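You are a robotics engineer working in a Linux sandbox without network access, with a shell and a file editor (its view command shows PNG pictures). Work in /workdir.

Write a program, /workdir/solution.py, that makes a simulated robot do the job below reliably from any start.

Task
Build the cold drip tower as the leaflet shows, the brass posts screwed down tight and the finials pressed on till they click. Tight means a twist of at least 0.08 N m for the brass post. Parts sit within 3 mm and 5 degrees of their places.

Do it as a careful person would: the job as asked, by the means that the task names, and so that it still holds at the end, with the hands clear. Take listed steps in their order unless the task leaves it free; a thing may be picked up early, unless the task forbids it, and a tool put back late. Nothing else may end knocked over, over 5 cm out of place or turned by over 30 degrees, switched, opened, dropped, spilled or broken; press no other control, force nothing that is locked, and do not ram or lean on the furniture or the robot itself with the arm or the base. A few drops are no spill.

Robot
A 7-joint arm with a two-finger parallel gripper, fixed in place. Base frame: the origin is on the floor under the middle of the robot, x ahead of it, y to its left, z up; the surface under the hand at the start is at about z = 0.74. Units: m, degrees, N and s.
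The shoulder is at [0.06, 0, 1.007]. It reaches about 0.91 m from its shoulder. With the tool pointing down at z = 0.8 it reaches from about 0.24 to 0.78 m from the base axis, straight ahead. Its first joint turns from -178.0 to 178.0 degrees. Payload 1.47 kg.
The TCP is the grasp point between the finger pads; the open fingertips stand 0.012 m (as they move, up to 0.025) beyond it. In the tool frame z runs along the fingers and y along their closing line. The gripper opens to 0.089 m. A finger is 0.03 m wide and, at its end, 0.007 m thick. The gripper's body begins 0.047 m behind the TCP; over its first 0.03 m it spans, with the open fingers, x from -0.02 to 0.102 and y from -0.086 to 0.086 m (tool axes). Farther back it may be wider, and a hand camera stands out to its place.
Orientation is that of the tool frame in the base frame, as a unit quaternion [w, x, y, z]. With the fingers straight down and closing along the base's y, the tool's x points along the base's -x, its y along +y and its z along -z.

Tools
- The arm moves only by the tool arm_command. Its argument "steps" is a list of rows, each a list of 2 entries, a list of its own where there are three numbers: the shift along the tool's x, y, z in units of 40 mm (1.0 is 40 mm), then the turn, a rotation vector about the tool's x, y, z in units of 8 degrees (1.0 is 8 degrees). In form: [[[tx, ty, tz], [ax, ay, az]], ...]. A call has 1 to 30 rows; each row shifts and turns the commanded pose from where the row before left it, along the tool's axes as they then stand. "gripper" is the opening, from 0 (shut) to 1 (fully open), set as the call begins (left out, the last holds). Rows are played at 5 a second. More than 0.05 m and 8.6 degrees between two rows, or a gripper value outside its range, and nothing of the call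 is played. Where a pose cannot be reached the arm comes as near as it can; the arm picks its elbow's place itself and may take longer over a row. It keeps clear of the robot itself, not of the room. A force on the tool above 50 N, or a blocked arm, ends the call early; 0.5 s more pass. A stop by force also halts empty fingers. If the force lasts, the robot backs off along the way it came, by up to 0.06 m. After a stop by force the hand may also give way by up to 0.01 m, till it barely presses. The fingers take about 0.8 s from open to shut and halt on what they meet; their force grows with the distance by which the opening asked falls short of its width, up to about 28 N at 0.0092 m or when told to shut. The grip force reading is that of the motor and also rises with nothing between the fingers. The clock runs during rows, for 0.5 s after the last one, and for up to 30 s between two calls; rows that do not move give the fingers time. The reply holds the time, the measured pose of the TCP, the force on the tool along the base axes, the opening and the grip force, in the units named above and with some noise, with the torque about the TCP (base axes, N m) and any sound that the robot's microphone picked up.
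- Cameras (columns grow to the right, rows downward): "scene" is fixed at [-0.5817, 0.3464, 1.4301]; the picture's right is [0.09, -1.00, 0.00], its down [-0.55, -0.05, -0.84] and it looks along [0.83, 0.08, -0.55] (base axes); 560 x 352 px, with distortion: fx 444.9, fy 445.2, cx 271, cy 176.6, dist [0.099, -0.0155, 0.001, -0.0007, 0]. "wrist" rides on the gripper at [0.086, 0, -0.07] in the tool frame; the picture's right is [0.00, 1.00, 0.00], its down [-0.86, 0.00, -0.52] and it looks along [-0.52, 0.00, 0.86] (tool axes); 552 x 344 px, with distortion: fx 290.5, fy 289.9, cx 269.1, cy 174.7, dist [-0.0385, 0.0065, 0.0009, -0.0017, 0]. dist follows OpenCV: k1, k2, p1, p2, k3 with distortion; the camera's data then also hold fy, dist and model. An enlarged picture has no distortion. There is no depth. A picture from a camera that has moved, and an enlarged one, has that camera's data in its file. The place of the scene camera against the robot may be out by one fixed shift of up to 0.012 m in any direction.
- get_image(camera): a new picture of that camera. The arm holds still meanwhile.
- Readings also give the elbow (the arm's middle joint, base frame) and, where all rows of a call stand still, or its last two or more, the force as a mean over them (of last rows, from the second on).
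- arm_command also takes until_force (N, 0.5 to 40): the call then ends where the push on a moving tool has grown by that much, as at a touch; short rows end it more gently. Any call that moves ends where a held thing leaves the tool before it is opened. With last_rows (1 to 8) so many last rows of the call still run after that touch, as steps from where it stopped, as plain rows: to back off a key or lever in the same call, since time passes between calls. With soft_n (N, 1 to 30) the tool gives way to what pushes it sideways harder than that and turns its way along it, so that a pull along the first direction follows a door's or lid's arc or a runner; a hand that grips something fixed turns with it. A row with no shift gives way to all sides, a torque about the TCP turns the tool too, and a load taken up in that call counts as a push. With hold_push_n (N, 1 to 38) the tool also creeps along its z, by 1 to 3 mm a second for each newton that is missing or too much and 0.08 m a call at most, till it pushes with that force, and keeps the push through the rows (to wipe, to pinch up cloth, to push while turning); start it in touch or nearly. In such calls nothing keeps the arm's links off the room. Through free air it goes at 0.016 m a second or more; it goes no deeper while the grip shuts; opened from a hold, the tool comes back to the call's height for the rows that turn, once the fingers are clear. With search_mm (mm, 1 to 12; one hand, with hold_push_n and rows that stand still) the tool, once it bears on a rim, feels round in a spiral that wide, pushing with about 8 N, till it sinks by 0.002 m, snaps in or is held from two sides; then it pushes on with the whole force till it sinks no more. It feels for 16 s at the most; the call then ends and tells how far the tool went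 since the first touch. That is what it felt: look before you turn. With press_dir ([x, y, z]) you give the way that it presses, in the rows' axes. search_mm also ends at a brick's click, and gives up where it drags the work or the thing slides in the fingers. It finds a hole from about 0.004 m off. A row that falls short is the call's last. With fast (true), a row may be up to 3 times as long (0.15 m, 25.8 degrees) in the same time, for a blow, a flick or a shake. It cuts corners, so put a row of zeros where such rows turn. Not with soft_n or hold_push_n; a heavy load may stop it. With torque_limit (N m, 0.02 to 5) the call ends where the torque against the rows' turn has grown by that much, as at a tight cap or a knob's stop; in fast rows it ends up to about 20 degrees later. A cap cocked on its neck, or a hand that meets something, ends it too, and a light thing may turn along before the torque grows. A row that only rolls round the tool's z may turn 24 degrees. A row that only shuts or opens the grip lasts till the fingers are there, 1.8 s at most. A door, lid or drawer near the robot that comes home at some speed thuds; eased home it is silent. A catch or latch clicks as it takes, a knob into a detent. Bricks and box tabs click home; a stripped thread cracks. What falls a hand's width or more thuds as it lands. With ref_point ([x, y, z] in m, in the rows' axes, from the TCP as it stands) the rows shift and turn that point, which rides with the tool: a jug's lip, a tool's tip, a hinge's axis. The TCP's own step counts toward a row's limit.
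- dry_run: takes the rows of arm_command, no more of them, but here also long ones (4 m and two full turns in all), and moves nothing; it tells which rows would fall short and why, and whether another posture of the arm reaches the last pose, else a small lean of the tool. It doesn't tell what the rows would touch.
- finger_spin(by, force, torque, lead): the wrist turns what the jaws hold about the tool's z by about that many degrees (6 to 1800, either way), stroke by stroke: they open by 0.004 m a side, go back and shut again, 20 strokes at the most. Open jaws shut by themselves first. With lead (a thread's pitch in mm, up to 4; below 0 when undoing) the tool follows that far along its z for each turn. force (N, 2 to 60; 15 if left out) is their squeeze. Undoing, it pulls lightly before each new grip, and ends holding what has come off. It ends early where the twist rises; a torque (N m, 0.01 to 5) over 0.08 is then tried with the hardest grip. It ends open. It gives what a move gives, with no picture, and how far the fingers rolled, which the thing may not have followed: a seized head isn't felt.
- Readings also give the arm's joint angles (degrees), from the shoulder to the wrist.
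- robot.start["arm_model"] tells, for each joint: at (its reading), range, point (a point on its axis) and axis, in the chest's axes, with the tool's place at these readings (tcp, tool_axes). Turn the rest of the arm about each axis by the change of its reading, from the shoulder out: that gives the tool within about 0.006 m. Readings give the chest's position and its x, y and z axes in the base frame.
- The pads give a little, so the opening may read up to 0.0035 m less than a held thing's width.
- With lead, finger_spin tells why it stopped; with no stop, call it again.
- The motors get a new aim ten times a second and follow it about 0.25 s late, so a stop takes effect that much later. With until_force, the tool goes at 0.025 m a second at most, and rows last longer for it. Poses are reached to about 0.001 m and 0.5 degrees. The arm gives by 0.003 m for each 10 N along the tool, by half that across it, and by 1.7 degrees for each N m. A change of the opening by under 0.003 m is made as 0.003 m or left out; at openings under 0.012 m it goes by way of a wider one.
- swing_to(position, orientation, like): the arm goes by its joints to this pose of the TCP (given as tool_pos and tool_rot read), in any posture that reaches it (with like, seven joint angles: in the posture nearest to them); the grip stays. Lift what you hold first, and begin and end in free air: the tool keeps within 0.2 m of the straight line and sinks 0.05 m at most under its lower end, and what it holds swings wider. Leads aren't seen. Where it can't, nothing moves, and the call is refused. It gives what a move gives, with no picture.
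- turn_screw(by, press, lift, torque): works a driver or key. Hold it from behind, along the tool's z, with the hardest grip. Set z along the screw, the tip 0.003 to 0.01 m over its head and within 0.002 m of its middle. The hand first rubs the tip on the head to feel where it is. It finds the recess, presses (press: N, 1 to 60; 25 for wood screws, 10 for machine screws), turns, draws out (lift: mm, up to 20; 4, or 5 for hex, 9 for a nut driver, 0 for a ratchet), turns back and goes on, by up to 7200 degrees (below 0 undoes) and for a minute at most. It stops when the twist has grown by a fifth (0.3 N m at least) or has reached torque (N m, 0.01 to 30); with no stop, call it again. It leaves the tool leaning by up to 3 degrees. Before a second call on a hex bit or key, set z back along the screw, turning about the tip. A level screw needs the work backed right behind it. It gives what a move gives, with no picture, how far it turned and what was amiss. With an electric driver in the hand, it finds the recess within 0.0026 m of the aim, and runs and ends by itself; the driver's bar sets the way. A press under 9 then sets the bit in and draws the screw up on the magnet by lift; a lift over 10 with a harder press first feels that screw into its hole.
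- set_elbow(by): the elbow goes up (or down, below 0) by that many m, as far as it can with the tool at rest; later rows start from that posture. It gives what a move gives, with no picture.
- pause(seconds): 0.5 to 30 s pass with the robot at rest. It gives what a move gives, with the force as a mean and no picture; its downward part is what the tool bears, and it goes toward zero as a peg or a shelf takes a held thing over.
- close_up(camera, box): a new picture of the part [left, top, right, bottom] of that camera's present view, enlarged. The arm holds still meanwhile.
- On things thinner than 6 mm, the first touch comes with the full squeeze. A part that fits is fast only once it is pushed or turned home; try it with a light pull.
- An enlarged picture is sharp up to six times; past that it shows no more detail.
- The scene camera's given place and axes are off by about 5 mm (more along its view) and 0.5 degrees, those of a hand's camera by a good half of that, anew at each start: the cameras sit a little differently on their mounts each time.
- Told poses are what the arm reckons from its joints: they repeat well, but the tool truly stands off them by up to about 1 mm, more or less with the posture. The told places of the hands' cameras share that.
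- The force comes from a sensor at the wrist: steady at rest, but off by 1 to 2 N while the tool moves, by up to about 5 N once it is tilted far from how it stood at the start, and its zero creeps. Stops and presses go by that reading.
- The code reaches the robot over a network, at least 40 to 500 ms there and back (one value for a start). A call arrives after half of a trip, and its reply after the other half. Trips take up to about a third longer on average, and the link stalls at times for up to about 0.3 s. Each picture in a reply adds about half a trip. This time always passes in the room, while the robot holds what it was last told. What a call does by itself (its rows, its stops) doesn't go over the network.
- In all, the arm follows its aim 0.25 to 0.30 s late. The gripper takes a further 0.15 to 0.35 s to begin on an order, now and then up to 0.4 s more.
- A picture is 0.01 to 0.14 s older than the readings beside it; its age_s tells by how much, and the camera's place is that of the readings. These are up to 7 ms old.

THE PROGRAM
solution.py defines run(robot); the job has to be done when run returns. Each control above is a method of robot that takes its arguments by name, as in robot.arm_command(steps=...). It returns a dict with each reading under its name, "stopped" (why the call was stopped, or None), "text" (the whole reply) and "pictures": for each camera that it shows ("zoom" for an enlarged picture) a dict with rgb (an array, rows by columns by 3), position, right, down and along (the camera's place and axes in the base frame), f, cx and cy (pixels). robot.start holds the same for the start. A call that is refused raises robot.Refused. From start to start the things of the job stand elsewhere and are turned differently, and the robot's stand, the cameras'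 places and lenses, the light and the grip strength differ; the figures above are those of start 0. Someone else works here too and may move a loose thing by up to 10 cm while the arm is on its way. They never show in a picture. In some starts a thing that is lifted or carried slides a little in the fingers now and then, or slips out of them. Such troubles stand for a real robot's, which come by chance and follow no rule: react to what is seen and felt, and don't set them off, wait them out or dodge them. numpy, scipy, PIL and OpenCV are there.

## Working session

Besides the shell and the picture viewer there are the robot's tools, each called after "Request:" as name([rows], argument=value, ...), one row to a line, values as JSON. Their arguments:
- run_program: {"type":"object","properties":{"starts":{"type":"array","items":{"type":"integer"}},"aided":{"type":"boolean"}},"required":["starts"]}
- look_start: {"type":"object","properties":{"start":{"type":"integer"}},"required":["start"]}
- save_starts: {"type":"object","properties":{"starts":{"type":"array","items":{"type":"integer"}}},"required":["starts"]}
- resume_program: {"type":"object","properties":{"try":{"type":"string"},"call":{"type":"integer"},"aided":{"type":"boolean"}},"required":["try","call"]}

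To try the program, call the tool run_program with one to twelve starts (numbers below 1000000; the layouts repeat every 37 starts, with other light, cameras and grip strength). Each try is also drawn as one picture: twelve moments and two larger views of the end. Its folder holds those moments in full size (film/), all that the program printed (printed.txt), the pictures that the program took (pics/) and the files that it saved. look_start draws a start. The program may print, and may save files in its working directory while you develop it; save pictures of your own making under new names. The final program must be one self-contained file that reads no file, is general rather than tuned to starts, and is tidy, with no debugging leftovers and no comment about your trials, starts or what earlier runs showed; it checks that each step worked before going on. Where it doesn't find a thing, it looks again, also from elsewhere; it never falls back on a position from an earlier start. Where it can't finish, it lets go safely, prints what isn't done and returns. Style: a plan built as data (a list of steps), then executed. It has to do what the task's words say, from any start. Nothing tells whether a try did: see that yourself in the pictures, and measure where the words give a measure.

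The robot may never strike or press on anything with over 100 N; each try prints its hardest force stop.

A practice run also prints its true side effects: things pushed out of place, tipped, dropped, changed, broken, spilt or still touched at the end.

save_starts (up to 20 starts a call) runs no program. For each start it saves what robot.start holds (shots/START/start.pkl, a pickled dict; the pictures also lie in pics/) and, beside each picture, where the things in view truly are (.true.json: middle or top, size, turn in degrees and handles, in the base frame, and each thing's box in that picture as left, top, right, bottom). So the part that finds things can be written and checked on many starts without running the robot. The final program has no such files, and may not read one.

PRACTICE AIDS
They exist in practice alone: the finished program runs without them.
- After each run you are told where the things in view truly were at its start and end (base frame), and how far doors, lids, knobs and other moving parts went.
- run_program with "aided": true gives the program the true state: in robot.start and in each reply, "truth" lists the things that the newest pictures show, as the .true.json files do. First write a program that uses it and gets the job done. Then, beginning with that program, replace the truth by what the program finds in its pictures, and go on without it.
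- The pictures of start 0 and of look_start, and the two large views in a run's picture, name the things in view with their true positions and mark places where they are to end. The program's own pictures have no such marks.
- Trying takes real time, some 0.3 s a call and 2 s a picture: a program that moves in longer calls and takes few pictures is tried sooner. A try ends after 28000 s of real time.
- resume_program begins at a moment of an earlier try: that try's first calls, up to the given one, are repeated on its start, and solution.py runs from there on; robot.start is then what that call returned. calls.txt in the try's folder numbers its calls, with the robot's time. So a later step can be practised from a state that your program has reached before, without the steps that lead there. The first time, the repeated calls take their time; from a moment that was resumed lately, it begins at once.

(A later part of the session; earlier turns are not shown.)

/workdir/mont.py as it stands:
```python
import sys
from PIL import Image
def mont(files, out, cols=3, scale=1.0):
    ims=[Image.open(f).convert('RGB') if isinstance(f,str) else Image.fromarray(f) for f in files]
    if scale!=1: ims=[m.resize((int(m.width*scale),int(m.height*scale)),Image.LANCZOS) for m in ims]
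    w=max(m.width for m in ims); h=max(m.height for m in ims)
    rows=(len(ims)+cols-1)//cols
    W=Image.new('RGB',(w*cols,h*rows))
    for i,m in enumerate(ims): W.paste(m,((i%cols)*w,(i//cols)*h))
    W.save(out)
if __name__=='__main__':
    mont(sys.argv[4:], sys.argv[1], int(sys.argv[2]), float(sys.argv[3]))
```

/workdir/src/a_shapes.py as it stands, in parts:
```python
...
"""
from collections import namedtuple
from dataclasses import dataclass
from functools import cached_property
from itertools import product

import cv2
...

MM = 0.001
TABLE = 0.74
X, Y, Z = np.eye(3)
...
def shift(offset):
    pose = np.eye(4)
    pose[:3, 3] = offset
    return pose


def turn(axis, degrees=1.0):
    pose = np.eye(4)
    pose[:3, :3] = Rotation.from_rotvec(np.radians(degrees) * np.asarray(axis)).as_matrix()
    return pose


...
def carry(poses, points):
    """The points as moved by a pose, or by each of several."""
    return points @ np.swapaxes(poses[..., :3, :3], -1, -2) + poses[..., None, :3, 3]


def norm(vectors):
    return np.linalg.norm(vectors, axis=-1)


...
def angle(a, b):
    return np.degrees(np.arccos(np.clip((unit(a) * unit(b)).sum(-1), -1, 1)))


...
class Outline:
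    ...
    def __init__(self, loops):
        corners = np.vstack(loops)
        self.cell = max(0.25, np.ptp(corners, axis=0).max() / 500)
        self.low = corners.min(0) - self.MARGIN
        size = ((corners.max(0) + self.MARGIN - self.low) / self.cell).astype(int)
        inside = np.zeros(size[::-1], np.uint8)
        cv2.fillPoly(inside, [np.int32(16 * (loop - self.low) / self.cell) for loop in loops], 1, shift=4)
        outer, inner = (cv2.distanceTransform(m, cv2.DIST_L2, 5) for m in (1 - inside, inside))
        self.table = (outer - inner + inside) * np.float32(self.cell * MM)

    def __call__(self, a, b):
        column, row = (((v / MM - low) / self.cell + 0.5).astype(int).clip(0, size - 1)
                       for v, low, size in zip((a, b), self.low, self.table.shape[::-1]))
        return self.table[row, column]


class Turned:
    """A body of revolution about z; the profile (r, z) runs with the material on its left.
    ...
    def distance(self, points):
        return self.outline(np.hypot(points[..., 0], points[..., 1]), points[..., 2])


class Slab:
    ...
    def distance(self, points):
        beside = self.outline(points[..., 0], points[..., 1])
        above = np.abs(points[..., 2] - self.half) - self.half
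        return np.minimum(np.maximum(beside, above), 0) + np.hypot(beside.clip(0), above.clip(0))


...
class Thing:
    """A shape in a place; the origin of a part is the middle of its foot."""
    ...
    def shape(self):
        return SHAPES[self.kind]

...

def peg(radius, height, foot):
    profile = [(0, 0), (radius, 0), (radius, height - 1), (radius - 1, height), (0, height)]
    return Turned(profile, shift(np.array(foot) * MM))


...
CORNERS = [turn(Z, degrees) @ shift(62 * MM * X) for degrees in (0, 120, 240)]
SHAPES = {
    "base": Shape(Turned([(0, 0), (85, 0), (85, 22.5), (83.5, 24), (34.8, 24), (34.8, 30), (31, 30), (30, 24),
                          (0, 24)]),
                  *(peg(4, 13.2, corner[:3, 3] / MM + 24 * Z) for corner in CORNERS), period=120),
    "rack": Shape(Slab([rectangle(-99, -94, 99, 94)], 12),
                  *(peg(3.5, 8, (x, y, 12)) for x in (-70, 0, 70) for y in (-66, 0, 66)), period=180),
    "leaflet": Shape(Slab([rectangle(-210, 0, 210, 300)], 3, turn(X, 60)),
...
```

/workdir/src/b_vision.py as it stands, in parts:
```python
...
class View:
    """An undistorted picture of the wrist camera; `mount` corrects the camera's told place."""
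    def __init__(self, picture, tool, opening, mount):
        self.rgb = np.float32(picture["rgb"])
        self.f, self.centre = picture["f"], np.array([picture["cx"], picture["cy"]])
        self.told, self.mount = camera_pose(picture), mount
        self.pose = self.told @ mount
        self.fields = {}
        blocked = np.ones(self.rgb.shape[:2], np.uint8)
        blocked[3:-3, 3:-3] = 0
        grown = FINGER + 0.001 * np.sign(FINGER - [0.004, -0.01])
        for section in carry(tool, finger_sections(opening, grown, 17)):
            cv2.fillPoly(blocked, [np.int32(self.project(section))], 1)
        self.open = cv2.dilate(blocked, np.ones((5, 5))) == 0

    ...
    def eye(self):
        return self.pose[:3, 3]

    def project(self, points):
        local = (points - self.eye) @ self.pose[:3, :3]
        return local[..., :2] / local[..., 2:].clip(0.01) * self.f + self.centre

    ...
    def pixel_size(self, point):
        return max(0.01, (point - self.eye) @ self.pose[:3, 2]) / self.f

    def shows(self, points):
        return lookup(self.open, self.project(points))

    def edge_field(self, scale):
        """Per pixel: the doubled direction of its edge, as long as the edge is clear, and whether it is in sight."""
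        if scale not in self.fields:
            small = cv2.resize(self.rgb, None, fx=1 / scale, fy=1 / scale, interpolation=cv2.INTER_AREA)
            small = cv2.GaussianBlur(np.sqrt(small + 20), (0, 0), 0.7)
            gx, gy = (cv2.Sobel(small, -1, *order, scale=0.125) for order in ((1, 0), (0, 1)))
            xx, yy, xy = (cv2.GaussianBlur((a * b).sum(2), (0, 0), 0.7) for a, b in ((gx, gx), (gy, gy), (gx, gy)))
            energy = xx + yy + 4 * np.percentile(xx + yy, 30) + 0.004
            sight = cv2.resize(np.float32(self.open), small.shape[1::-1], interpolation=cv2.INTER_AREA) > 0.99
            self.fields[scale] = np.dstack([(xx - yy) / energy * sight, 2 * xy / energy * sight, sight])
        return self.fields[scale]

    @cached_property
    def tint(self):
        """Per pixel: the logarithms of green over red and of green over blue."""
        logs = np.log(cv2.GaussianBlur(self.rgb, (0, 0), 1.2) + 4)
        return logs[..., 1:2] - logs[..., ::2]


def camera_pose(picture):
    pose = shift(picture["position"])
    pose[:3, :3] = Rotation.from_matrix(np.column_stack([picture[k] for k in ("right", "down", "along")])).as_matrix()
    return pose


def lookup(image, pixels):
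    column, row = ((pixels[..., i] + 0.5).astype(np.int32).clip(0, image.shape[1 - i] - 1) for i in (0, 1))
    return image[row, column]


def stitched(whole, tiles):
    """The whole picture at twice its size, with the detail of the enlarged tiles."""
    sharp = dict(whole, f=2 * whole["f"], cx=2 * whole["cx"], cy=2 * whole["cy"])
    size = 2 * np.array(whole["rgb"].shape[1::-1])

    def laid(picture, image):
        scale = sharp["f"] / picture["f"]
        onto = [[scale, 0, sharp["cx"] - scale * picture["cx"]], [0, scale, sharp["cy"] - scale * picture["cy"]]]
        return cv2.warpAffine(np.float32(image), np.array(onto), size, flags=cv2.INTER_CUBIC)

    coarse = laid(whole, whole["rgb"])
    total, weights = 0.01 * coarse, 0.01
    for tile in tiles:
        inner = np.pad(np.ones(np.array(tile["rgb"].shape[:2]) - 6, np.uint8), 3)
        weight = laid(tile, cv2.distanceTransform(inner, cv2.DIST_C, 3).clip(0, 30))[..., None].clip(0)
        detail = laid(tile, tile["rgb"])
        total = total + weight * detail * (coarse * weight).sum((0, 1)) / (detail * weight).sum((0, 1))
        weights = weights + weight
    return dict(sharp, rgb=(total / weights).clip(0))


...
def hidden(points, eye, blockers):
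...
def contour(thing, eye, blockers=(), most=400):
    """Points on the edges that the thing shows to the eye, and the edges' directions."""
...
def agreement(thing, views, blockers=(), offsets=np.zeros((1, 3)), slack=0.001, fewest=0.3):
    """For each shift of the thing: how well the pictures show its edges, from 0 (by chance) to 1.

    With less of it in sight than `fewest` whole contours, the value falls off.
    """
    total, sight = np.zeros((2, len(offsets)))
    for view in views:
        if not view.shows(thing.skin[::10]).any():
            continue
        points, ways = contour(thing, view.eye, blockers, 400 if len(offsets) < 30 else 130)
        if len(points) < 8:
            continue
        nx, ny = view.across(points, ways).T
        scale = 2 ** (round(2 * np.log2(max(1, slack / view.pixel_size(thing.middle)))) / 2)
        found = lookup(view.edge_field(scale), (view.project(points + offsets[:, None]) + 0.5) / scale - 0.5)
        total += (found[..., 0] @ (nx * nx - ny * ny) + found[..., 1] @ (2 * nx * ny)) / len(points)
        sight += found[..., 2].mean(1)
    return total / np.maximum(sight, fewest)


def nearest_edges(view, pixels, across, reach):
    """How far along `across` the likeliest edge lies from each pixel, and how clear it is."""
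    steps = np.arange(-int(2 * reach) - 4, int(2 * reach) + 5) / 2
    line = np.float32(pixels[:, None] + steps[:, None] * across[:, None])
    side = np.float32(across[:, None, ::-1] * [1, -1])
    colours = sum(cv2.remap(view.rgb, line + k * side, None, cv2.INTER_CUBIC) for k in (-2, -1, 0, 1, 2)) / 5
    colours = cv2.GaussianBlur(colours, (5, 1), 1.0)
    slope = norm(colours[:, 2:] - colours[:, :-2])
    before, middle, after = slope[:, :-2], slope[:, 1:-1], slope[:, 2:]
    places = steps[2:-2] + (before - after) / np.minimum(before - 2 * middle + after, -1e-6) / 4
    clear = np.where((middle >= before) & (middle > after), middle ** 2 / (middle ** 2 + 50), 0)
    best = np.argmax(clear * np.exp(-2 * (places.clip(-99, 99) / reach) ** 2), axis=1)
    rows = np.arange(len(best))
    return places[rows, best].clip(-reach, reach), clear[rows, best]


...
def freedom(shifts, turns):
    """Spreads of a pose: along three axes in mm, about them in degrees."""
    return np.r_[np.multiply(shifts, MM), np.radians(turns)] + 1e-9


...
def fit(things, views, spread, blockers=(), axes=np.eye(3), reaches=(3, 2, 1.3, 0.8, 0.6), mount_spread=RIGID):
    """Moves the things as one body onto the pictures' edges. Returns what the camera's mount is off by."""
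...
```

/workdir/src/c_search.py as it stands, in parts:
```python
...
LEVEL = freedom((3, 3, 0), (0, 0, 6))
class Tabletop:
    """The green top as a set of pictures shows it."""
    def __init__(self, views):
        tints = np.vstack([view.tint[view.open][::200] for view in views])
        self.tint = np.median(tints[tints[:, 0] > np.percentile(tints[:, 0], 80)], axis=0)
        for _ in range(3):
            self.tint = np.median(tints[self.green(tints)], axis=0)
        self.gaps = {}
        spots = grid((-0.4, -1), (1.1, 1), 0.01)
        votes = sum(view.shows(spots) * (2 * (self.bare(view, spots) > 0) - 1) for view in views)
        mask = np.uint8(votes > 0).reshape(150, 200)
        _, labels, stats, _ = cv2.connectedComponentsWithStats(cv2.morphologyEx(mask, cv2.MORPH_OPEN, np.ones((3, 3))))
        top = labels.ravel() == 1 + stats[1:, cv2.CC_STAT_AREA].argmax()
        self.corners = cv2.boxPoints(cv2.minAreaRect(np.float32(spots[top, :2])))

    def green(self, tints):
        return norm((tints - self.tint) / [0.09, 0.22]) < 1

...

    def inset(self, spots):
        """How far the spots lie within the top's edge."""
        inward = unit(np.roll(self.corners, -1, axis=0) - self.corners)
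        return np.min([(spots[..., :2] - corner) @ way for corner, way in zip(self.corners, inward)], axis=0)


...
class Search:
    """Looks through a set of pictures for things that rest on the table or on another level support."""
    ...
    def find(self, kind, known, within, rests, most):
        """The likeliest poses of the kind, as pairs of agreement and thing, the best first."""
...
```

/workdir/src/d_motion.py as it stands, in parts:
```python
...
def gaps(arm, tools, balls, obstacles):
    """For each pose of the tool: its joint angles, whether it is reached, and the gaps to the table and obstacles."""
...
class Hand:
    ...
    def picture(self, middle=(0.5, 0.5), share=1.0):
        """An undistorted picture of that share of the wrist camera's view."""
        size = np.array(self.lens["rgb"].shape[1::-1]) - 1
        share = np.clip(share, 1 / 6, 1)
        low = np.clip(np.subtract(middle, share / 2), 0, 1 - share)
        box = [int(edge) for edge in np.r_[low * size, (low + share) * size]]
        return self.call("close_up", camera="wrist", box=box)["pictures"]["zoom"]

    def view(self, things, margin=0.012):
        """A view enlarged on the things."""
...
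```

View /workdir/start0/pics/000_scene.png

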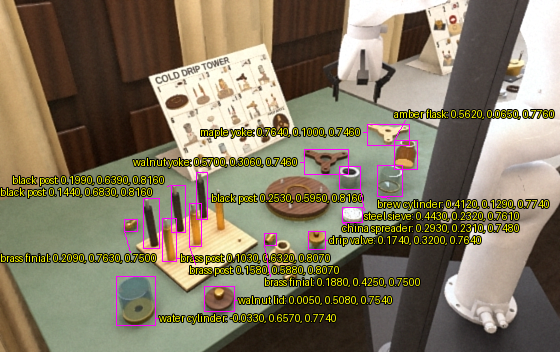

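```bash
cd /workdir && ls runs/012_start9 runs/012_start9/pics | head -30; cat runs/012_start9/printed.txt; ls shots/9 shots/9/pics; python3 - <<'E'
import pickle
d=pickle.load(open('/workdir/runs/012_start9/data.pkl','rb'))
for k,t in d['truth'].items(): print(t)
E
```

```text
runs/012_start9:
calls.txt
data.pkl
film
film.png
pics
printed.txt
solution.py

runs/012_start9/pics:
000_scene.json
000_scene.png
000_wrist.json
000_wrist.png
005_zoom.json
005_zoom.png
006_zoom.json
006_zoom.png
007_zoom.json
007_zoom.png
008_zoom.json
008_zoom.png
009_zoom.json
009_zoom.png
013_zoom.json
013_zoom.png
014_zoom.json
014_zoom.png
015_zoom.json
015_zoom.png
short None 0.002370545929725146 [  54.3  -13.9   18.8  144.3  -17.6   39.6 -110.7]
0.79 0.74 [0.0824 0.1775] [-1.5138  1.0161 -0.4729] [0.1038 0.1039 0.2272] [0.8795] 177.0 449
shots/9:
pics
start.pkl

shots/9/pics:
000_scene.json
000_scene.png
000_scene.true.json
000_wrist.json
000_wrist.png
000_wrist.true.json
{'name': 'black post', 'centre': [0.143, 0.75, 0.816], 'size': [0.018, 0.018, 0.128], 'yaw': -39.0, 'tilt': 0, 'foot_top_z': [0.752, 0.88]}
{'name': 'black post', 'centre': [0.198, 0.706, 0.816], 'size': [0.018, 0.018, 0.128], 'yaw': -39.0, 'tilt': 0, 'foot_top_z': [0.752, 0.88]}
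{'name': 'black post', 'centre': [0.252, 0.662, 0.816], 'size': [0.018, 0.018, 0.128], 'yaw': -39.0, 'tilt': 0, 'foot_top_z': [0.752, 0.88]}
{'name': 'walnut yoke', 'centre': [0.564, 0.232, 0.746], 'size': [0.132, 0.119, 0.012], 'yaw': -114.0, 'tilt': 0, 'foot_top_z': [0.74, 0.752]}
{'name': 'maple yoke', 'centre': [0.694, 0.111, 0.746], 'size': [0.132, 0.119, 0.012], 'yaw': 41.0, 'tilt': 0, 'foot_top_z': [0.74, 0.752]}
{'name': 'amber flask', 'centre': [0.271, 0.229, 0.776], 'size': [0.056, 0.056, 0.072], 'yaw': -90.0, 'tilt': 0, 'foot_top_z': [0.74, 0.812]}
{'name': 'brew cylinder', 'centre': [0.477, 0.05, 0.774], 'size': [0.054, 0.054, 0.069], 'yaw': -63.0, 'tilt': 0, 'foot_top_z': [0.74, 0.809]}
{'name': 'steel sieve', 'centre': [0.556, -0.018, 0.761], 'size': [0.054, 0.054, 0.043], 'yaw': 10.0, 'tilt': 0, 'foot_top_z': [0.74, 0.783]}
{'name': 'china spreader', 'centre': [0.367, 0.153, 0.748], 'size': [0.048, 0.048, 0.017], 'yaw': 91.0, 'tilt': 0, 'foot_top_z': [0.74, 0.757]}
{'name': 'drip valve', 'centre': [0.21, 0.455, 0.764], 'size': [0.038, 0.038, 0.049], 'yaw': 19.0, 'tilt': 0, 'foot_top_z': [0.74, 0.789]}
{'name': 'water cylinder', 'centre': [0.393, 0.517, 0.774], 'size': [0.058, 0.058, 0.068], 'yaw': 130.0, 'tilt': 0, 'foot_top_z': [0.74, 0.808]}
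{'name': 'walnut lid', 'centre': [-0.075, 0.593, 0.754], 'size': [0.058, 0.058, 0.029], 'yaw': 131.0, 'tilt': 0, 'foot_top_z': [0.74, 0.769]}
{'name': 'brass post', 'centre': [0.102, 0.699, 0.807], 'size': [0.018, 0.018, 0.111], 'yaw': -39.0, 'tilt': 0, 'foot_top_z': [0.752, 0.863]}
{'name': 'brass finial', 'centre': [0.276, 0.496, 0.75], 'size': [0.021, 0.021, 0.029], 'yaw': -129.0, 'tilt': 85, 'foot_top_z': [0.736, 0.764]}
{'name': 'brass post', 'centre': [0.157, 0.655, 0.807], 'size': [0.018, 0.018, 0.111], 'yaw': -39.0, 'tilt': 0, 'foot_top_z': [0.752, 0.863]}
{'name': 'brass finial', 'centre': [0.021, 0.674, 0.75], 'size': [0.021, 0.021, 0.029], 'yaw': 144.0, 'tilt': 85, 'foot_top_z': [0.736, 0.764]}
```

```bash
cd /workdir && python3 - <<'E'
import pickle,cv2,numpy as np
from mont import mont
d=pickle.load(open('/workdir/runs/012_start9/data.pkl','rb'))
ims=[cv2.imdecode(v['png'],1) for v in d['views']]
print(len(ims),ims[0].shape)
mont(ims,'/tmp/m.png',4,0.42)
E
```

```text
13 (694, 1104, 3)
```

View /tmp/m.png

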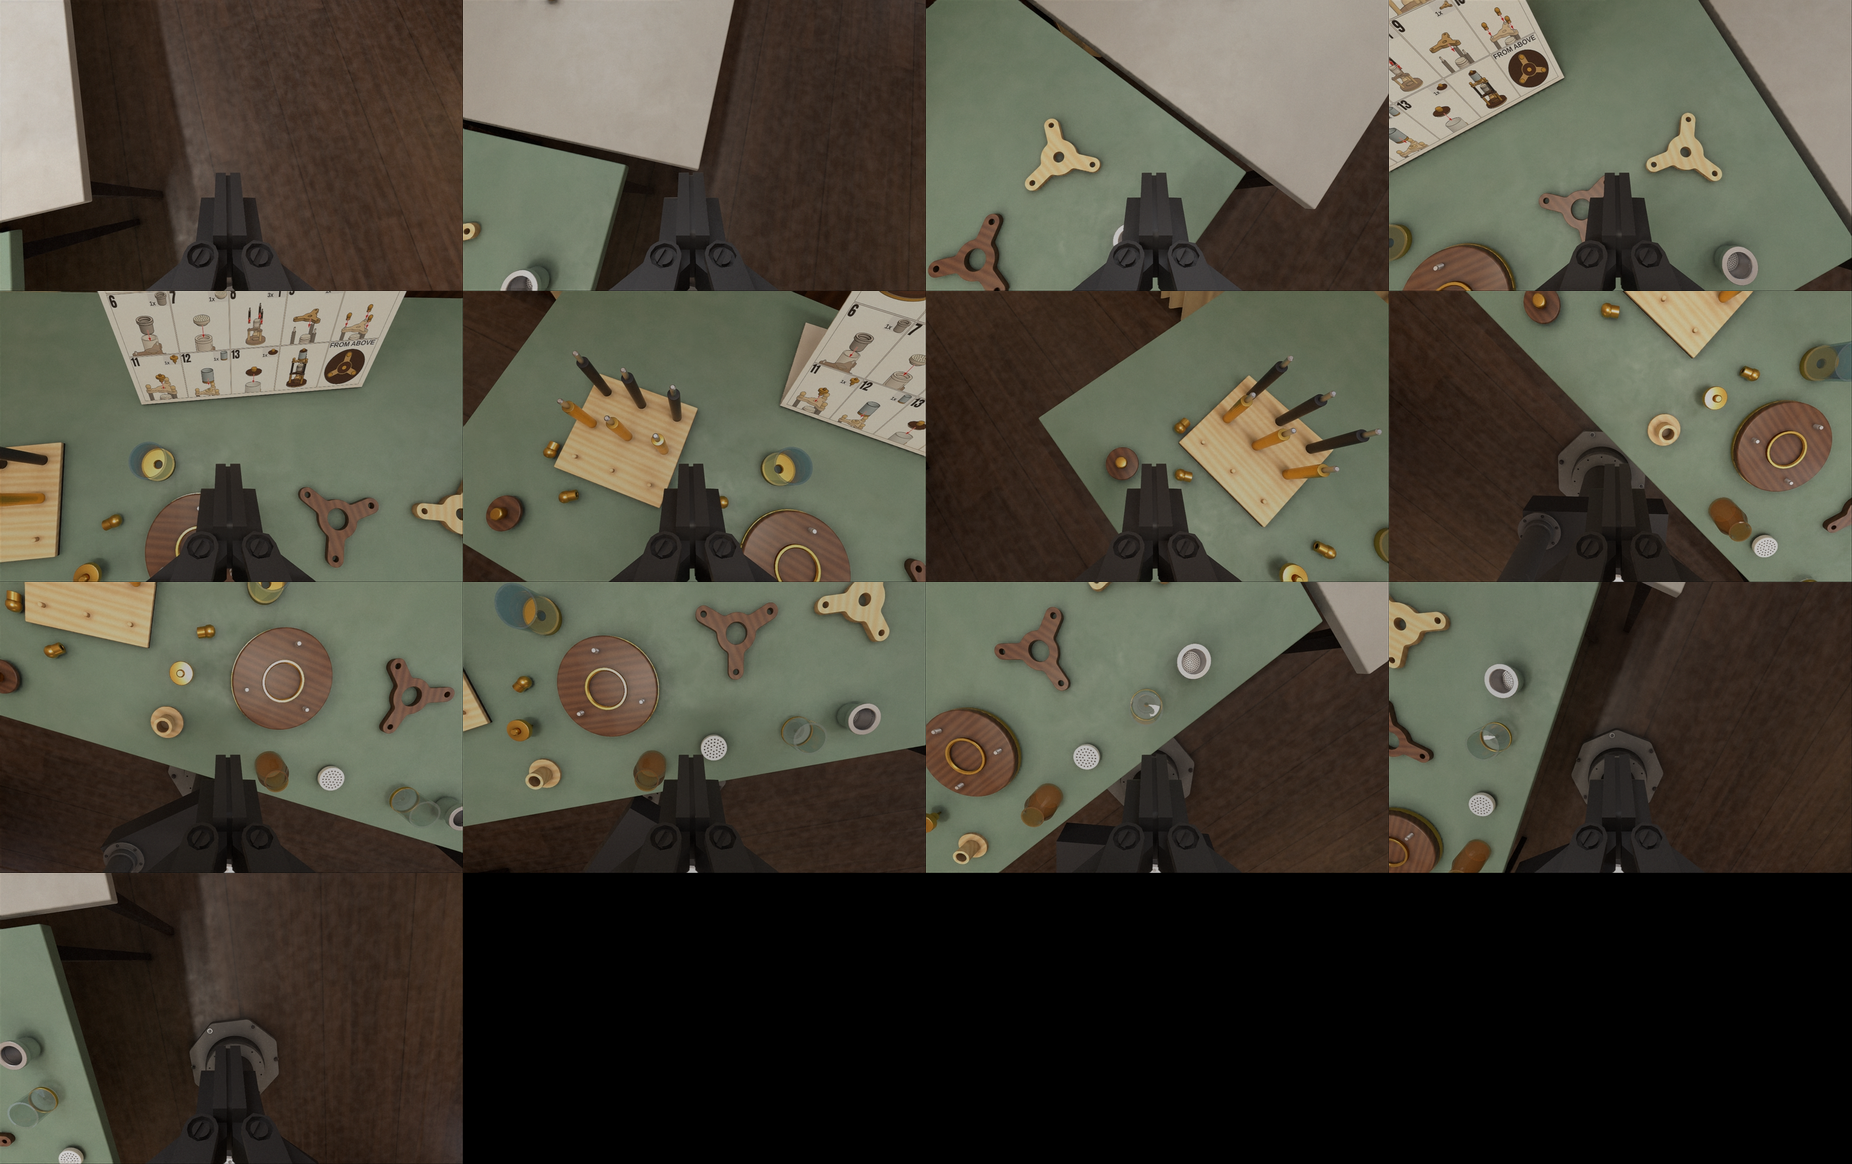

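```bash
cd /workdir && python3 - <<'E'
import re
p='src/a_shapes.py'; s=open(p).read()
s=s.replace("""        self.table = (outer - inner + inside) * np.float32(self.cell * MM)
""","""        self.table = np.float16((outer - inner + inside) * self.cell)
""").replace("""        return self.table[row, column]
""","""        return self.table[row, column].astype(float) * MM
""")
s=s.replace("""from functools import cached_property
""","""from functools import cached_property
from copy import copy
""")
s=s.replace('''def peg(radius, height, foot):
    profile = [(0, 0), (radius, 0), (radius, height - 1), (radius - 1, height), (0, height)]
    return Turned(profile, shift(np.array(foot) * MM))
''','''def pegs(radius, height, feet):
    peg = Turned([(0, 0), (radius, 0), (radius, height - 1), (radius - 1, height), (0, height)])
    for foot in feet:
        peg.place = shift(np.array(foot) * MM)
        yield copy(peg)
''')
s=s.replace("*(peg(4, 13.2, corner[:3, 3] / MM + 24 * Z) for corner in CORNERS), period=120)","*pegs(4, 13.2, [corner[:3, 3] / MM + 24 * Z for corner in CORNERS]), period=120)")
s=s.replace("*(peg(3.5, 8, (x, y, 12)) for x in (-70, 0, 70) for y in (-66, 0, 66)), period=180)","*pegs(3.5, 8, product((-70, 0, 70), (-66, 0, 66), [12])), period=180)")
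s=s.replace("""from collections import namedtuple
from dataclasses import dataclass
from functools import cached_property
from copy import copy
""","""from collections import namedtuple
from copy import copy
from dataclasses import dataclass
from functools import cached_property
""")
s=s.replace("MM = 0.001\n","cv2.setNumThreads(1)\n\nMM = 0.001\n",1)
open(p,'w').write(s)
p='src/b_vision.py'; s=open(p).read()
s=s.replace('self.rgb = np.float32(picture["rgb"])','self.rgb = np.uint8(picture["rgb"])')
s=s.replace("small = cv2.resize(self.rgb, None,","small = cv2.resize(np.float32(self.rgb), None,")
s=s.replace("""            self.fields[scale] = np.dstack([(xx - yy) / energy * sight, 2 * xy / energy * sight, sight])
""","""            self.fields[scale] = np.int8(np.round(100 * np.dstack([xx - yy, 2 * xy, energy]) * (sight / energy)[..., None]))
""")
s=s.replace("""        found = lookup(view.edge_field(scale), (view.project(points + offsets[:, None]) + 0.5) / scale - 0.5)
""","""        found = lookup(view.edge_field(scale), (view.project(points + offsets[:, None]) + 0.5) / scale - 0.5) / 100
""")
s=s.replace("""    return dict(sharp, rgb=(total / weights).clip(0))""","""    return dict(sharp, rgb=(total / weights + 0.5).clip(0, 255))""")
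s=s.replace("colours = sum(cv2.remap(view.rgb, line + k * side, None, cv2.INTER_CUBIC) for k in (-2, -1, 0, 1, 2)) / 5",
"colours = np.mean([cv2.remap(view.rgb, line + k * side, None, cv2.INTER_CUBIC) for k in range(-2, 3)], axis=0)")
open(p,'w').write(s)
E
cat > dev/t2.py <<'E'
import sys,pickle,time,os,resource
os.environ['OPENBLAS_NUM_THREADS']='1'
sys.path.insert(0,'/workdir')
from mont import mont
for f in ('a_shapes','b_vision','c_search'): exec(compile(open(f'/workdir/src/{f}.py').read(),f,'exec'))
np.set_printoptions(precision=4, suppress=True, linewidth=200)
NAMES={'amber flask':'flask','steel sieve':'sieve','china spreader':'spreader','drip valve':'valve','walnut lid':'lid','brass finial':'finial','valve holder':'cup','peg board':'rack'}
def mkview(v,M=np.eye(4)):
    T=v['told']
    return View(dict(rgb=cv2.imdecode(v['png'],1),f=v['f'],cx=v['centre'][0],cy=v['centre'][1],position=T[:3,3],right=T[:3,0],down=T[:3,1],along=T[:3,2]),v['tool'],v['opening'],M)
def load(n,M=np.eye(4)):
    d=pickle.load(open(f'/workdir/runs/012_start{n}/data.pkl','rb'))
    return [mkview(v,M) for v in d['views']],[mkview(v,M) for v in d['cal']],list(d['truth'].values())
def draw(view,things,blockers=None,col=(255,0,255),k=1):
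    m=cv2.resize(np.uint8(view.rgb),None,fx=k,fy=k,interpolation=cv2.INTER_CUBIC)
    o=cv2.resize(np.uint8(view.open),None,fx=k,fy=k)==0; m[o]=m[o]//2+np.uint8([0,0,60])
    for t in things:
        P,W=contour(t,view.eye,things if blockers is None else blockers)
        for u in (view.project(P)+.5)*k-.5:
            if np.abs(u).max()<5000: cv2.circle(m,tuple(np.int32(u*16)),8,col,-1,cv2.LINE_AA,4)
    return m
def rss(): return resource.getrusage(resource.RUSAGE_SELF).ru_maxrss//1024
STARTS=[38,2,41,42,45,9,14]
E
python3 - <<'E'
exec(open('/workdir/dev/t2.py').read())
print(rss())
for n in STARTS:
    V,C,T=load(n)
    print(n,len(V),len(C),sorted({t['name'] for t in T}),len(T),rss())
import json
for t in json.load(open('/workdir/shots/9/pics/000_wrist.true.json')): print(t)
E
```

```text
154
38 13 5 ['amber flask', 'black post', 'brass finial', 'brass post', 'brew cylinder', 'china spreader', 'drip valve', 'maple yoke', 'steel sieve', 'walnut lid', 'walnut yoke', 'water cylinder'] 16 191
2 13 7 ['amber flask', 'black post', 'brass finial', 'brass post', 'brew cylinder', 'china spreader', 'drip valve', 'maple yoke', 'steel sieve', 'walnut lid', 'walnut yoke', 'water cylinder'] 16 234
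41 13 7 ['amber flask', 'black post', 'brass finial', 'brass post', 'brew cylinder', 'china spreader', 'drip valve', 'maple yoke', 'steel sieve', 'walnut lid', 'walnut yoke', 'water cylinder'] 16 237
42 13 7 ['amber flask', 'black post', 'brass finial', 'brass post', 'brew cylinder', 'china spreader', 'drip valve', 'maple yoke', 'steel sieve', 'walnut lid', 'walnut yoke', 'water cylinder'] 16 237
45 13 5 ['amber flask', 'black post', 'brass finial', 'brass post', 'brew cylinder', 'china spreader', 'drip valve', 'maple yoke', 'steel sieve', 'walnut lid', 'walnut yoke', 'water cylinder'] 16 237
9 13 7 ['amber flask', 'black post', 'brass finial', 'brass post', 'brew cylinder', 'china spreader', 'drip valve', 'maple yoke', 'steel sieve', 'walnut lid', 'walnut yoke', 'water cylinder'] 16 237
14 13 7 ['amber flask', 'black post', 'brass finial', 'brass post', 'brew cylinder', 'china spreader', 'drip valve', 'maple yoke', 'steel sieve', 'walnut lid', 'walnut yoke', 'water cylinder'] 16 237
time_s
things
```

```bash
cd /workdir && python3 - <<'E'
p='src/b_vision.py'; s=open(p).read()
old=s[s.index("    @cached_property\n    def tint"):s.index("def camera_pose")]
s=s.replace(old,'''    @cached_property
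    def soft(self):
        """The picture at half its size."""
        return cv2.pyrDown(self.rgb)


def colour(rgb):
    """The logarithms of green over red, of green over blue, and of green."""
    logs = np.log(rgb + np.float32(4))
    return logs[..., 1:2] - logs[..., [0, 2, 1]] * np.float32([1, 1, 0])


''')
open(p,'w').write(s)
p='src/c_search.py'; s=open(p).read()
old=s[s.index("        tints = np.vstack"):s.index("        self.gaps = {}")]
s=s.replace(old,'''        samples = colour(np.vstack([view.rgb[view.open][::200] for view in views]))
        self.colour = np.median(samples[samples[:, 0] > np.percentile(samples[:, 0], 80)], axis=0)
        for _ in range(3):
            self.colour = np.median(samples[self.green(samples)], axis=0)
''')
old=s[s.index("    def green"):s.index("    def inset")]
s=s.replace(old,'''    def green(self, colours):
        return norm((colours - self.colour) / [0.09, 0.22, 2]) < 1

    def bare(self, view, points):
        """How far round each point the view sees nothing but the top."""
        if view not in self.gaps:
            green = self.green(colour(view.soft)) & view.open[::2, ::2]
            self.gaps[view] = np.uint8(cv2.distanceTransform(np.uint8(green), cv2.DIST_L2, 3).clip(0, 99))
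        depths = (points - view.eye) @ view.pose[:3, 2]
        return lookup(self.gaps[view], view.project(points) / 2) * depths * 2 / view.f

''')
open(p,'w').write(s)
E
sed -i "s/    for v in V: v.__dict__.pop('tint',None)//" /tmp/b.py
python3 /tmp/b.py 38 2 41 42 > /tmp/o1 & python3 /tmp/b.py 45 9 14 > /tmp/o2; wait; cat /tmp/o1 /tmp/o2
```

```text
38 0 0.9004323645132591 [ 0.6879  1.726  -5.2173] [-0.0952  0.0111  0.0139]
38 30 0.7173371170337606 [ 0.5675  1.3308 -5.2758] [-0.15    0.0182  0.037 ]
38 60 0.7078176843310319 [ 0.4722  1.3578 -5.3553] [-0.1454  0.0335  0.0418]
38 90 0.7062623299620051 [ 0.6346  1.3424 -5.2875] [-0.1505  0.0089  0.0447]
38 0.6114581478738154 0.7436939261296619 0.29118800163269043 3.405836582183838 4.9941089153289795 266
2 0 0.7061526910541983 [ 2.2543 -0.6556  2.0529] [ 0.1848 -0.2343 -0.0605]
2 30 0.7370769512228651 [ 2.1344 -0.6528  2.0551] [ 0.1862 -0.2086 -0.078 ]
2 60 0.7053596598094263 [ 2.2224 -0.7374  2.044 ] [ 0.1704 -0.2266 -0.066 ]
2 90 0.7018412163823708 [ 2.2578 -0.6355  2.0844] [ 0.1891 -0.2301 -0.0679]
2 0.6799915608455547 0.7579585155429893 0.25373125076293945 2.7509162425994873 5.413229942321777 299
41 0 0.8823825351946629 [-1.9411  1.0117 -0.1269] [-0.36    0.1954  0.2093]
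41 30 0.6957667354187845 [-1.9379  0.2818 -0.257 ] [-0.4755  0.1894  0.2344]
41 60 0.6979732916547536 [-1.8201  0.336  -0.28  ] [-0.4642  0.1668  0.2509]
41 90 0.7161146159991136 [-1.943   0.366  -0.3324] [-0.4603  0.1882  0.2426]
41 0.7140585540207343 0.7885929252413846 0.34471559524536133 3.0515377521514893 5.5016255378723145 299
42 0 0.8968939873584841 [-0.2356 -2.4759  2.0804] [-0.104   0.0354  0.3773]
42 30 0.7180883040911555 [-0.2462 -2.649   1.9885] [-0.1326  0.0349  0.3794]
42 60 0.7055634673268258 [-0.2051 -2.5614  1.9803] [-0.1161  0.0285  0.3863]
42 90 0.711479896461815 [-0.267  -2.5939  2.0024] [-0.1225  0.0402  0.3716]
42 0.7401040064545465 0.772422214447708 0.310788631439209 3.785761594772339 4.509767532348633 301
45 0 0.8809399642765716 [1.191  1.1588 5.509 ] [-0.3806 -0.3336  0.2351]
45 30 0.7087378846644475 [1.2505 0.9459 5.4295] [-0.4171 -0.3509  0.2516]
45 60 0.7091027374281388 [1.2163 1.0649 5.4606] [-0.4007 -0.3454  0.243 ]
45 90 0.6977130518702991 [1.2172 0.9813 5.4458] [-0.4118 -0.3441  0.2442]
45 0.6965338593554465 0.5463831485679972 0.30637192726135254 4.192603588104248 6.824202299118042 265
9 0 0.8799170601269193 [-1.518   1.0271 -0.4638] [0.1055 0.1048 0.2257]
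9 30 0.7152881824622497 [-1.4279  0.6921 -0.5703] [0.0519 0.0902 0.2351]
9 60 0.6919975182753948 [-1.5002  0.7213 -0.5638] [0.054  0.1015 0.2351]
9 90 0.6865773914617397 [-1.5038  0.6812 -0.5778] [0.05   0.1001 0.2296]
9 0.7816634695917828 0.7371414379335394 0.27294468879699707 2.8370249271392822 3.076200008392334 294
14 0 0.883622152343912 [3.5947 0.455  2.3623] [ 0.0952 -0.0687  0.0091]
14 30 0.7095319974414022 [3.5393 0.1881 2.2599] [ 0.0531 -0.0607  0.0036]
14 60 0.6971764223396134 [3.6217 0.1519 2.2661] [ 0.0449 -0.0745  0.0105]
14 90 0.6951285052642573 [ 3.5654 -0.0086  2.2458] [ 0.0188 -0.0701  0.0282]
14 0.7280793783632488 0.7511832484496831 0.23525071144104004 4.086400985717773 3.9594597816467285 297
```

```bash
cd /workdir && cat > /tmp/c.py <<'E'
exec(open('/workdir/dev/t2.py').read())
def hue(thing,view,known):
    sh=thing.shape
    P=sh.points-0.002*sh.outward; P=P[sh.distance(P)<-0.0005]; P=P[::len(P)//150+1]
    P=carry(thing.pose,P); ok=view.shows(P)&~hidden(P,view.eye,[k for k in known if k is not thing])
    return colour(lookup(view.soft,view.project(P[ok])/2))
for n in map(int,sys.argv[1:]):
    c=pickle.load(open(f'/workdir/runs/012_start{n}/cal.pkl','rb'))
    V,C,T=load(n,c['M'])
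    base=Thing('base',c['base'])
    base=max((Thing('base',base.pose@turn(Z,y)) for y in range(0,120,3)),key=lambda b:agreement(b,C)[0])
    M=c['M']@fit([base],C,freedom((5,5,0),(0,0,5)),reaches=(2,1.5,1,0.8,0.6),mount_spread=freedom((4,4,4),(.5,.5,.5)))
    V,C,T=load(n,M)
    top=Tabletop(V); se=Search(V,top)
    leaf=Thing('leaflet',c['leaflet']); fit([leaf],V,LEVEL)
    known=[base,leaf]
    posts=np.array([t['centre'] for t in T if 'post' in t['name']])
    v,rack=se.find('rack',known,(posts.mean(0),0.06),[np.eye(4)],3)[0]; known.append(rack)
    print(n,'top',top.colour,'base',agreement(base,C),'rack',v)
    for t in T:
        k=NAMES.get(t['name'],t['name']); R=SHAPES[k].rests
        r=[min(R,key=lambda p:abs(angle(p[:3,2],Z)-t['tilt']))]
        f=se.find(k,known,(np.array(t['centre']),0.025 if 'yoke' in k else 0.006),r,2)
        if not f: print('  MISS',k,t); continue
        known.append(f[0][1]); print('  ',k,round(f[0][0],2),np.round((f[0][1].middle-t['centre'])*1000,1))
    pickle.dump(dict(c,M=M,base=base.pose,things=[(k.kind,k.pose) for k in known]),open(f'/workdir/runs/012_start{n}/cal.pkl','wb'))
E
python3 /tmp/c.py 38 2 41 42 > /tmp/o1 & python3 /tmp/c.py 45 9 14 > /tmp/o2; wait; cat /tmp/o1 /tmp/o2 | cut -c1-150
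```

```text
38 top [0.1223 0.1636 5.0039] base [0.8997] rack 0.27291905444954956
   black post 0.74 [ 1.6 -1.5  0. ]
   black post 0.84 [ 1.2 -1.4  0. ]
   black post 0.84 [ 1.1 -1.3  0. ]
   walnut yoke 0.84 [-15.1  -4.7   0. ]
   maple yoke 0.82 [  4.6 -14.4   0. ]
   flask 0.79 [ 0.1 -0.5  0. ]
  MISS brew cylinder {'name': 'brew cylinder', 'centre': [0.247, -0.033, 0.774], 'size': [0.054, 0.054, 0.069], 'yaw': 126.0, 'tilt': 0, 'foot_top_z':
   sieve 0.87 [-0.4 -2.3  0.5]
   spreader 0.98 [-0.9 -1.2  0.5]
  MISS valve {'name': 'drip valve', 'centre': [0.222, 0.084, 0.756], 'size': [0.038, 0.038, 0.049], 'yaw': -62.0, 'tilt': 71, 'foot_top_z': [0.723, 0.
   water cylinder 0.75 [ 0.3 -0.1  0. ]
   lid 0.9 [ 1.5 -1.   0.5]
   brass post 0.79 [ 1.6 -1.2  0.5]
   finial 0.73 [-1.2 -4.4  0.3]
   brass post 0.77 [ 1.5 -1.1  0.5]
   finial 0.75 [ 1.4 -0.4  0.3]
2 top [0.107  0.1784 4.9345] base [0.8933] rack 0.3587842853047201
   black post 0.86 [-1.7  0.6 -0. ]
   black post 0.79 [-1.6  0.7  0. ]
   black post 0.78 [-0.8  0.4  0. ]
   walnut yoke 0.66 [-18.6   2.3   0. ]
   maple yoke 0.84 [-3.5 17.7 -0. ]
   flask 0.83 [-2.   0.3  0. ]
   brew cylinder 0.72 [-3.1  0.3  0.2]
   sieve 0.84 [-2.4  0.2  0.5]
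   spreader 0.98 [-1.  -0.2  0.5]
   valve 0.77 [-1.3 -0.4  0.5]
   water cylinder 0.83 [-1.2  0.3  0. ]
   lid 0.88 [-3.9  1.   0.5]
   brass post 0.8 [-1.6  0.6  0.5]
   finial 0.76 [-1.4  0.6  0.3]
   brass post 0.8 [-1.5 -0.4  0.5]
   finial 0.77 [-1.9  0.1  0.3]
41 top [0.1379 0.1452 4.9836] base [0.886] rack 0.23614606559318208
   black post 0.8 [-0.7  0.3  0. ]
   black post 0.76 [-0.5 -0.5  0. ]
   black post 0.8 [-0.6 -0.4  0. ]
   walnut yoke 0.83 [-14.6  -4.9   0. ]
   maple yoke 0.55 [19.3 -2.4 -0. ]
   flask 0.82 [-0.4 -0.5  0. ]
   brew cylinder 0.66 [0.4 2.6 0.2]
   sieve 0.87 [ 0.4 -0.7  0.5]
   spreader 0.96 [-0.6 -0.9  0.5]
   valve 0.82 [ 0.1 -0.7  0.5]
   water cylinder 0.74 [-0.3 -0.8  0. ]
   lid 0.87 [-1.3 -0.9  0.5]
   brass post 0.73 [-0.9  0.4  0.5]
   finial 0.74 [-0.  -0.3  0.3]
   brass post 0.8 [-0.6  0.5  0.5]
   finial 0.85 [ 0.1 -0.4  0.3]
42 top [0.1063 0.1635 4.8203] base [0.8974] rack 0.3878017685359152
   black post 0.8 [0.  1.5 0. ]
   black post 0.8 [-0.6  0.7  0. ]
   black post 0.82 [-0.3  1.1  0. ]
   walnut yoke 0.83 [-12.6  -7.2  -0. ]
   maple yoke 0.84 [-11.6  10.8  -0. ]
   flask 0.84 [0.7 1.9 0. ]
   brew cylinder 0.75 [-0.1 -0.3  0.3]
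   sieve 0.92 [0.4 0.5 0.5]
   spreader 0.98 [1.  0.8 0.5]
   valve 0.35 [-0.1 -0.1  0.5]
   water cylinder 0.78 [-0.   1.2  0. ]
   lid 0.9 [-0.8  1.7  0.5]
   brass post 0.8 [-0.7  1.7  0.5]
   finial 0.7 [-0.2  1.   0.3]
   brass post 0.77 [-0.5  1.1  0.5]
   finial 0.73 [-0.2  0.8  0.3]
45 top [0.1229 0.158  4.9053] base [0.8821] rack 0.28736807186766405
   black post 0.85 [1. 0. 0.]
   black post 0.8 [1.1 0.  0. ]
   black post 0.81 [ 0.4 -0.1  0. ]
   walnut yoke 0.86 [-15.1  -3.5   0. ]
   maple yoke 0.89 [-13.2   6.    0. ]
   flask 0.27 [-0.4 -0.3  0. ]
   brew cylinder 0.73 [ 2.6 -0.2  0.3]
   sieve 0.88 [ 0.4 -0.5  0.5]
   spreader 0.98 [ 0.1 -0.7  0.5]
   valve 0.79 [ 1.3 -0.9  0.5]
  MISS water cylinder {'name': 'water cylinder', 'centre': [0.254, 0.019, 0.774], 'size': [0.058, 0.058, 0.068], 'yaw': -164.0, 'tilt': 0, 'foot_top_z
   lid 0.89 [ 1.  -1.   0.5]
   brass post 0.79 [ 1.1 -0.2  0.5]
   finial 0.74 [ 0.1 -0.1  0.3]
   brass post 0.8 [ 1.3 -0.3  0.5]
   finial 0.85 [ 1.3 -0.8  0.3]
9 top [0.0822 0.1779 4.8122] base [0.8798] rack 0.3816670167133382
   black post 0.75 [1.  0.2 0. ]
   black post 0.78 [ 0.7  0.3 -0. ]
   black post 0.83 [1.3 0.4 0. ]
   walnut yoke 0.84 [-14.1   6.3   0. ]
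   maple yoke 0.83 [ 11.1 -12.1   0. ]
   flask 0.77 [0.1 0.6 0. ]
   brew cylinder 0.71 [ 0.1 -0.1  0.3]
   sieve 0.84 [-0.1 -0.1  0.5]
   spreader 0.97 [0.3 0.7 0.5]
   valve 0.82 [0.7 0.8 0.5]
   water cylinder 0.83 [ 0.4 -0.   0. ]
   lid 0.9 [0.7 0.8 0.5]
   brass post 0.75 [1.2 0.2 0.5]
   finial 0.82 [0.  0.4 0.3]
   brass post 0.79 [0.9 0.5 0.5]
   finial 0.81 [0.9 0.8 0.3]
14 top [0.087  0.1479 5.037 ] base [0.886] rack 0.23757614670175764
   black post 0.73 [-0.1  0.2 -0. ]
   black post 0.81 [-0.6 -0.1 -0. ]
   black post 0.86 [-0.6 -0.2 -0. ]
   walnut yoke 0.84 [-15.3   3.5   0. ]
   maple yoke 0.78 [ 3.2 14.2 -0. ]
   flask 0.77 [-1.3 -0.5  0. ]
   brew cylinder 0.75 [ 2.6 -0.   0.2]
   sieve 0.89 [-1.5 -0.3  0.5]
   spreader 0.96 [-0.7  0.3  0.5]
   valve 0.79 [-0.8  0.2  0.5]
   water cylinder 0.81 [-0.3  0.   0. ]
   lid 0.86 [-1.1 -0.6  0.5]
   brass post 0.76 [0.3 0.3 0.5]
   finial 0.67 [ 0.2 -0.5  0.3]
   brass post 0.77 [ 0.2 -0.3  0.5]
   finial 0.77 [-0.4  0.3  0.3]
```

```bash
cd /workdir && cat >> dev/t2.py <<'E'
def world(n):
    c=pickle.load(open(f'/workdir/runs/012_start{n}/cal.pkl','rb'))
    V,C,T=load(n,c['M'])
    return V,C,T,[Thing(k,p) for k,p in c['things']]
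def crop(view,things,centre,half=0.06,size=300,**k):
    m=draw(view,things,**k); u=view.project(np.array([centre]))[0]; r=int(half/view.pixel_size(np.array(centre)))
    m=cv2.getRectSubPix(m,(2*r,2*r),tuple(map(float,u)))
    return cv2.resize(m,(size,size),interpolation=cv2.INTER_CUBIC)
def seeing(V,p): return [v for v in V if (0<v.project(np.array([p]))[0]).all() and (v.project(np.array([p]))[0]<v.rgb.shape[1::-1]).all()]
E
cat > /tmp/d.py <<'E'
exec(open('/workdir/dev/t2.py').read())
ims=[]
for n,p in ((38,[0.247, -0.033, 0.774]),(38,[0.222, 0.084, 0.756]),(45,[0.254, 0.019, 0.774])):
    V,C,T,K=world(n); row=[crop(v,K,p,0.09) for v in seeing(V,p)][:5]; ims+=row+[np.zeros_like(row[0])]*(5-len(row))
V,C,T,K=world(9); p=K[2].middle
ims+=[crop(v,K,p,0.15) for v in seeing(V,p)][:5]
mont(ims,'/tmp/m.png',5)
E
python3 /tmp/d.py
```

```text
(no output)
```

View /tmp/m.png

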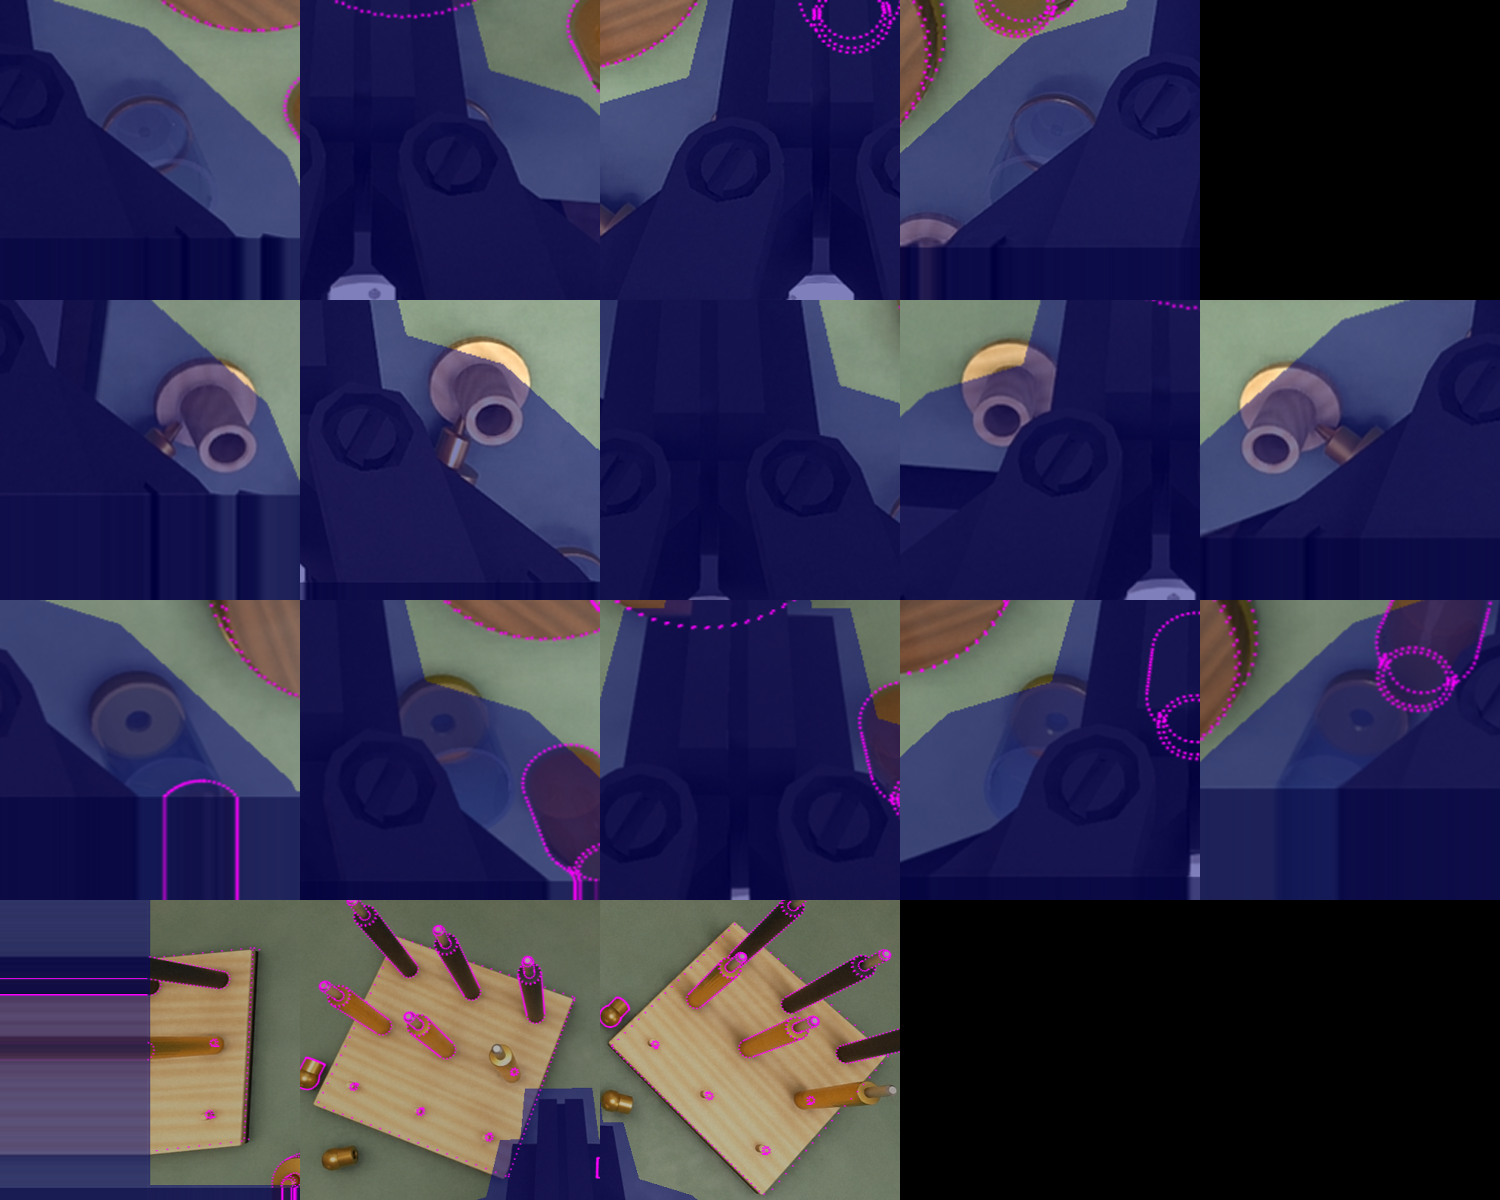

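```bash
cd /workdir && cat > /tmp/d.py <<'E'
exec(open('/workdir/dev/t2.py').read())
ims=[]
for n in (9,41,14,45):
    V,C,T,K=world(n)
    B=np.array([k.pose[:3,3] for k in K if k.kind=='black post']); G=np.array([k.pose[:3,3] for k in K if k.kind=='brass post'])
    c=B.mean(0); u=np.linalg.svd(B-c)[2][0]; w=np.cross(Z,u)
    if (G.mean(0)-c)@w>0: u,w=-u,-w
    print(n,((B-c)@np.array([u,w]).T*1000).round(1).tolist(),((G-c)@np.array([u,w]).T*1000).round(1).tolist())
    F=np.eye(4); F[:3,:3]=np.column_stack([u,w,Z]); F[:3,3]=c-0.066*w
    g=np.stack(np.meshgrid(np.arange(-120,120,.5),np.arange(-120,120,.5),[0]),-1)[:,:,0]*MM
    P=carry(F,g.reshape(-1,3))
    vs=sorted(V,key=lambda v:-v.shows(P[::50]).mean())[:2]
    for v in vs:
        m=cv2.remap(v.rgb,np.float32(v.project(P).reshape(480,480,2)),None,cv2.INTER_CUBIC)
        for t in range(-110,111,10):
            for q in (40,440): 
                cv2.line(m,(240+2*t,q-3),(240+2*t,q+3),(255,0,255)); cv2.line(m,(q-3,240+2*t),(q+3,240+2*t),(255,0,255))
        ims.append(m)
mont(ims,'/tmp/m.png',4)
E
python3 /tmp/d.py
```

```text
9 [[-70.1, 0.0], [0.0, -0.0], [70.1, 0.0]] [[-70.0, -65.3], [0.0, -65.1]]
41 [[-70.5, -0.0], [0.2, 0.1], [70.2, -0.0]] [[-70.6, -65.2], [-0.7, -65.0]]
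14 [[-70.3, 0.1], [0.1, -0.1], [70.2, 0.1]] [[-70.2, -64.6], [0.4, -64.4]]
45 [[-70.1, 0.0], [-0.0, -0.1], [70.1, 0.0]] [[-70.0, -64.9], [0.2, -65.0]]
```

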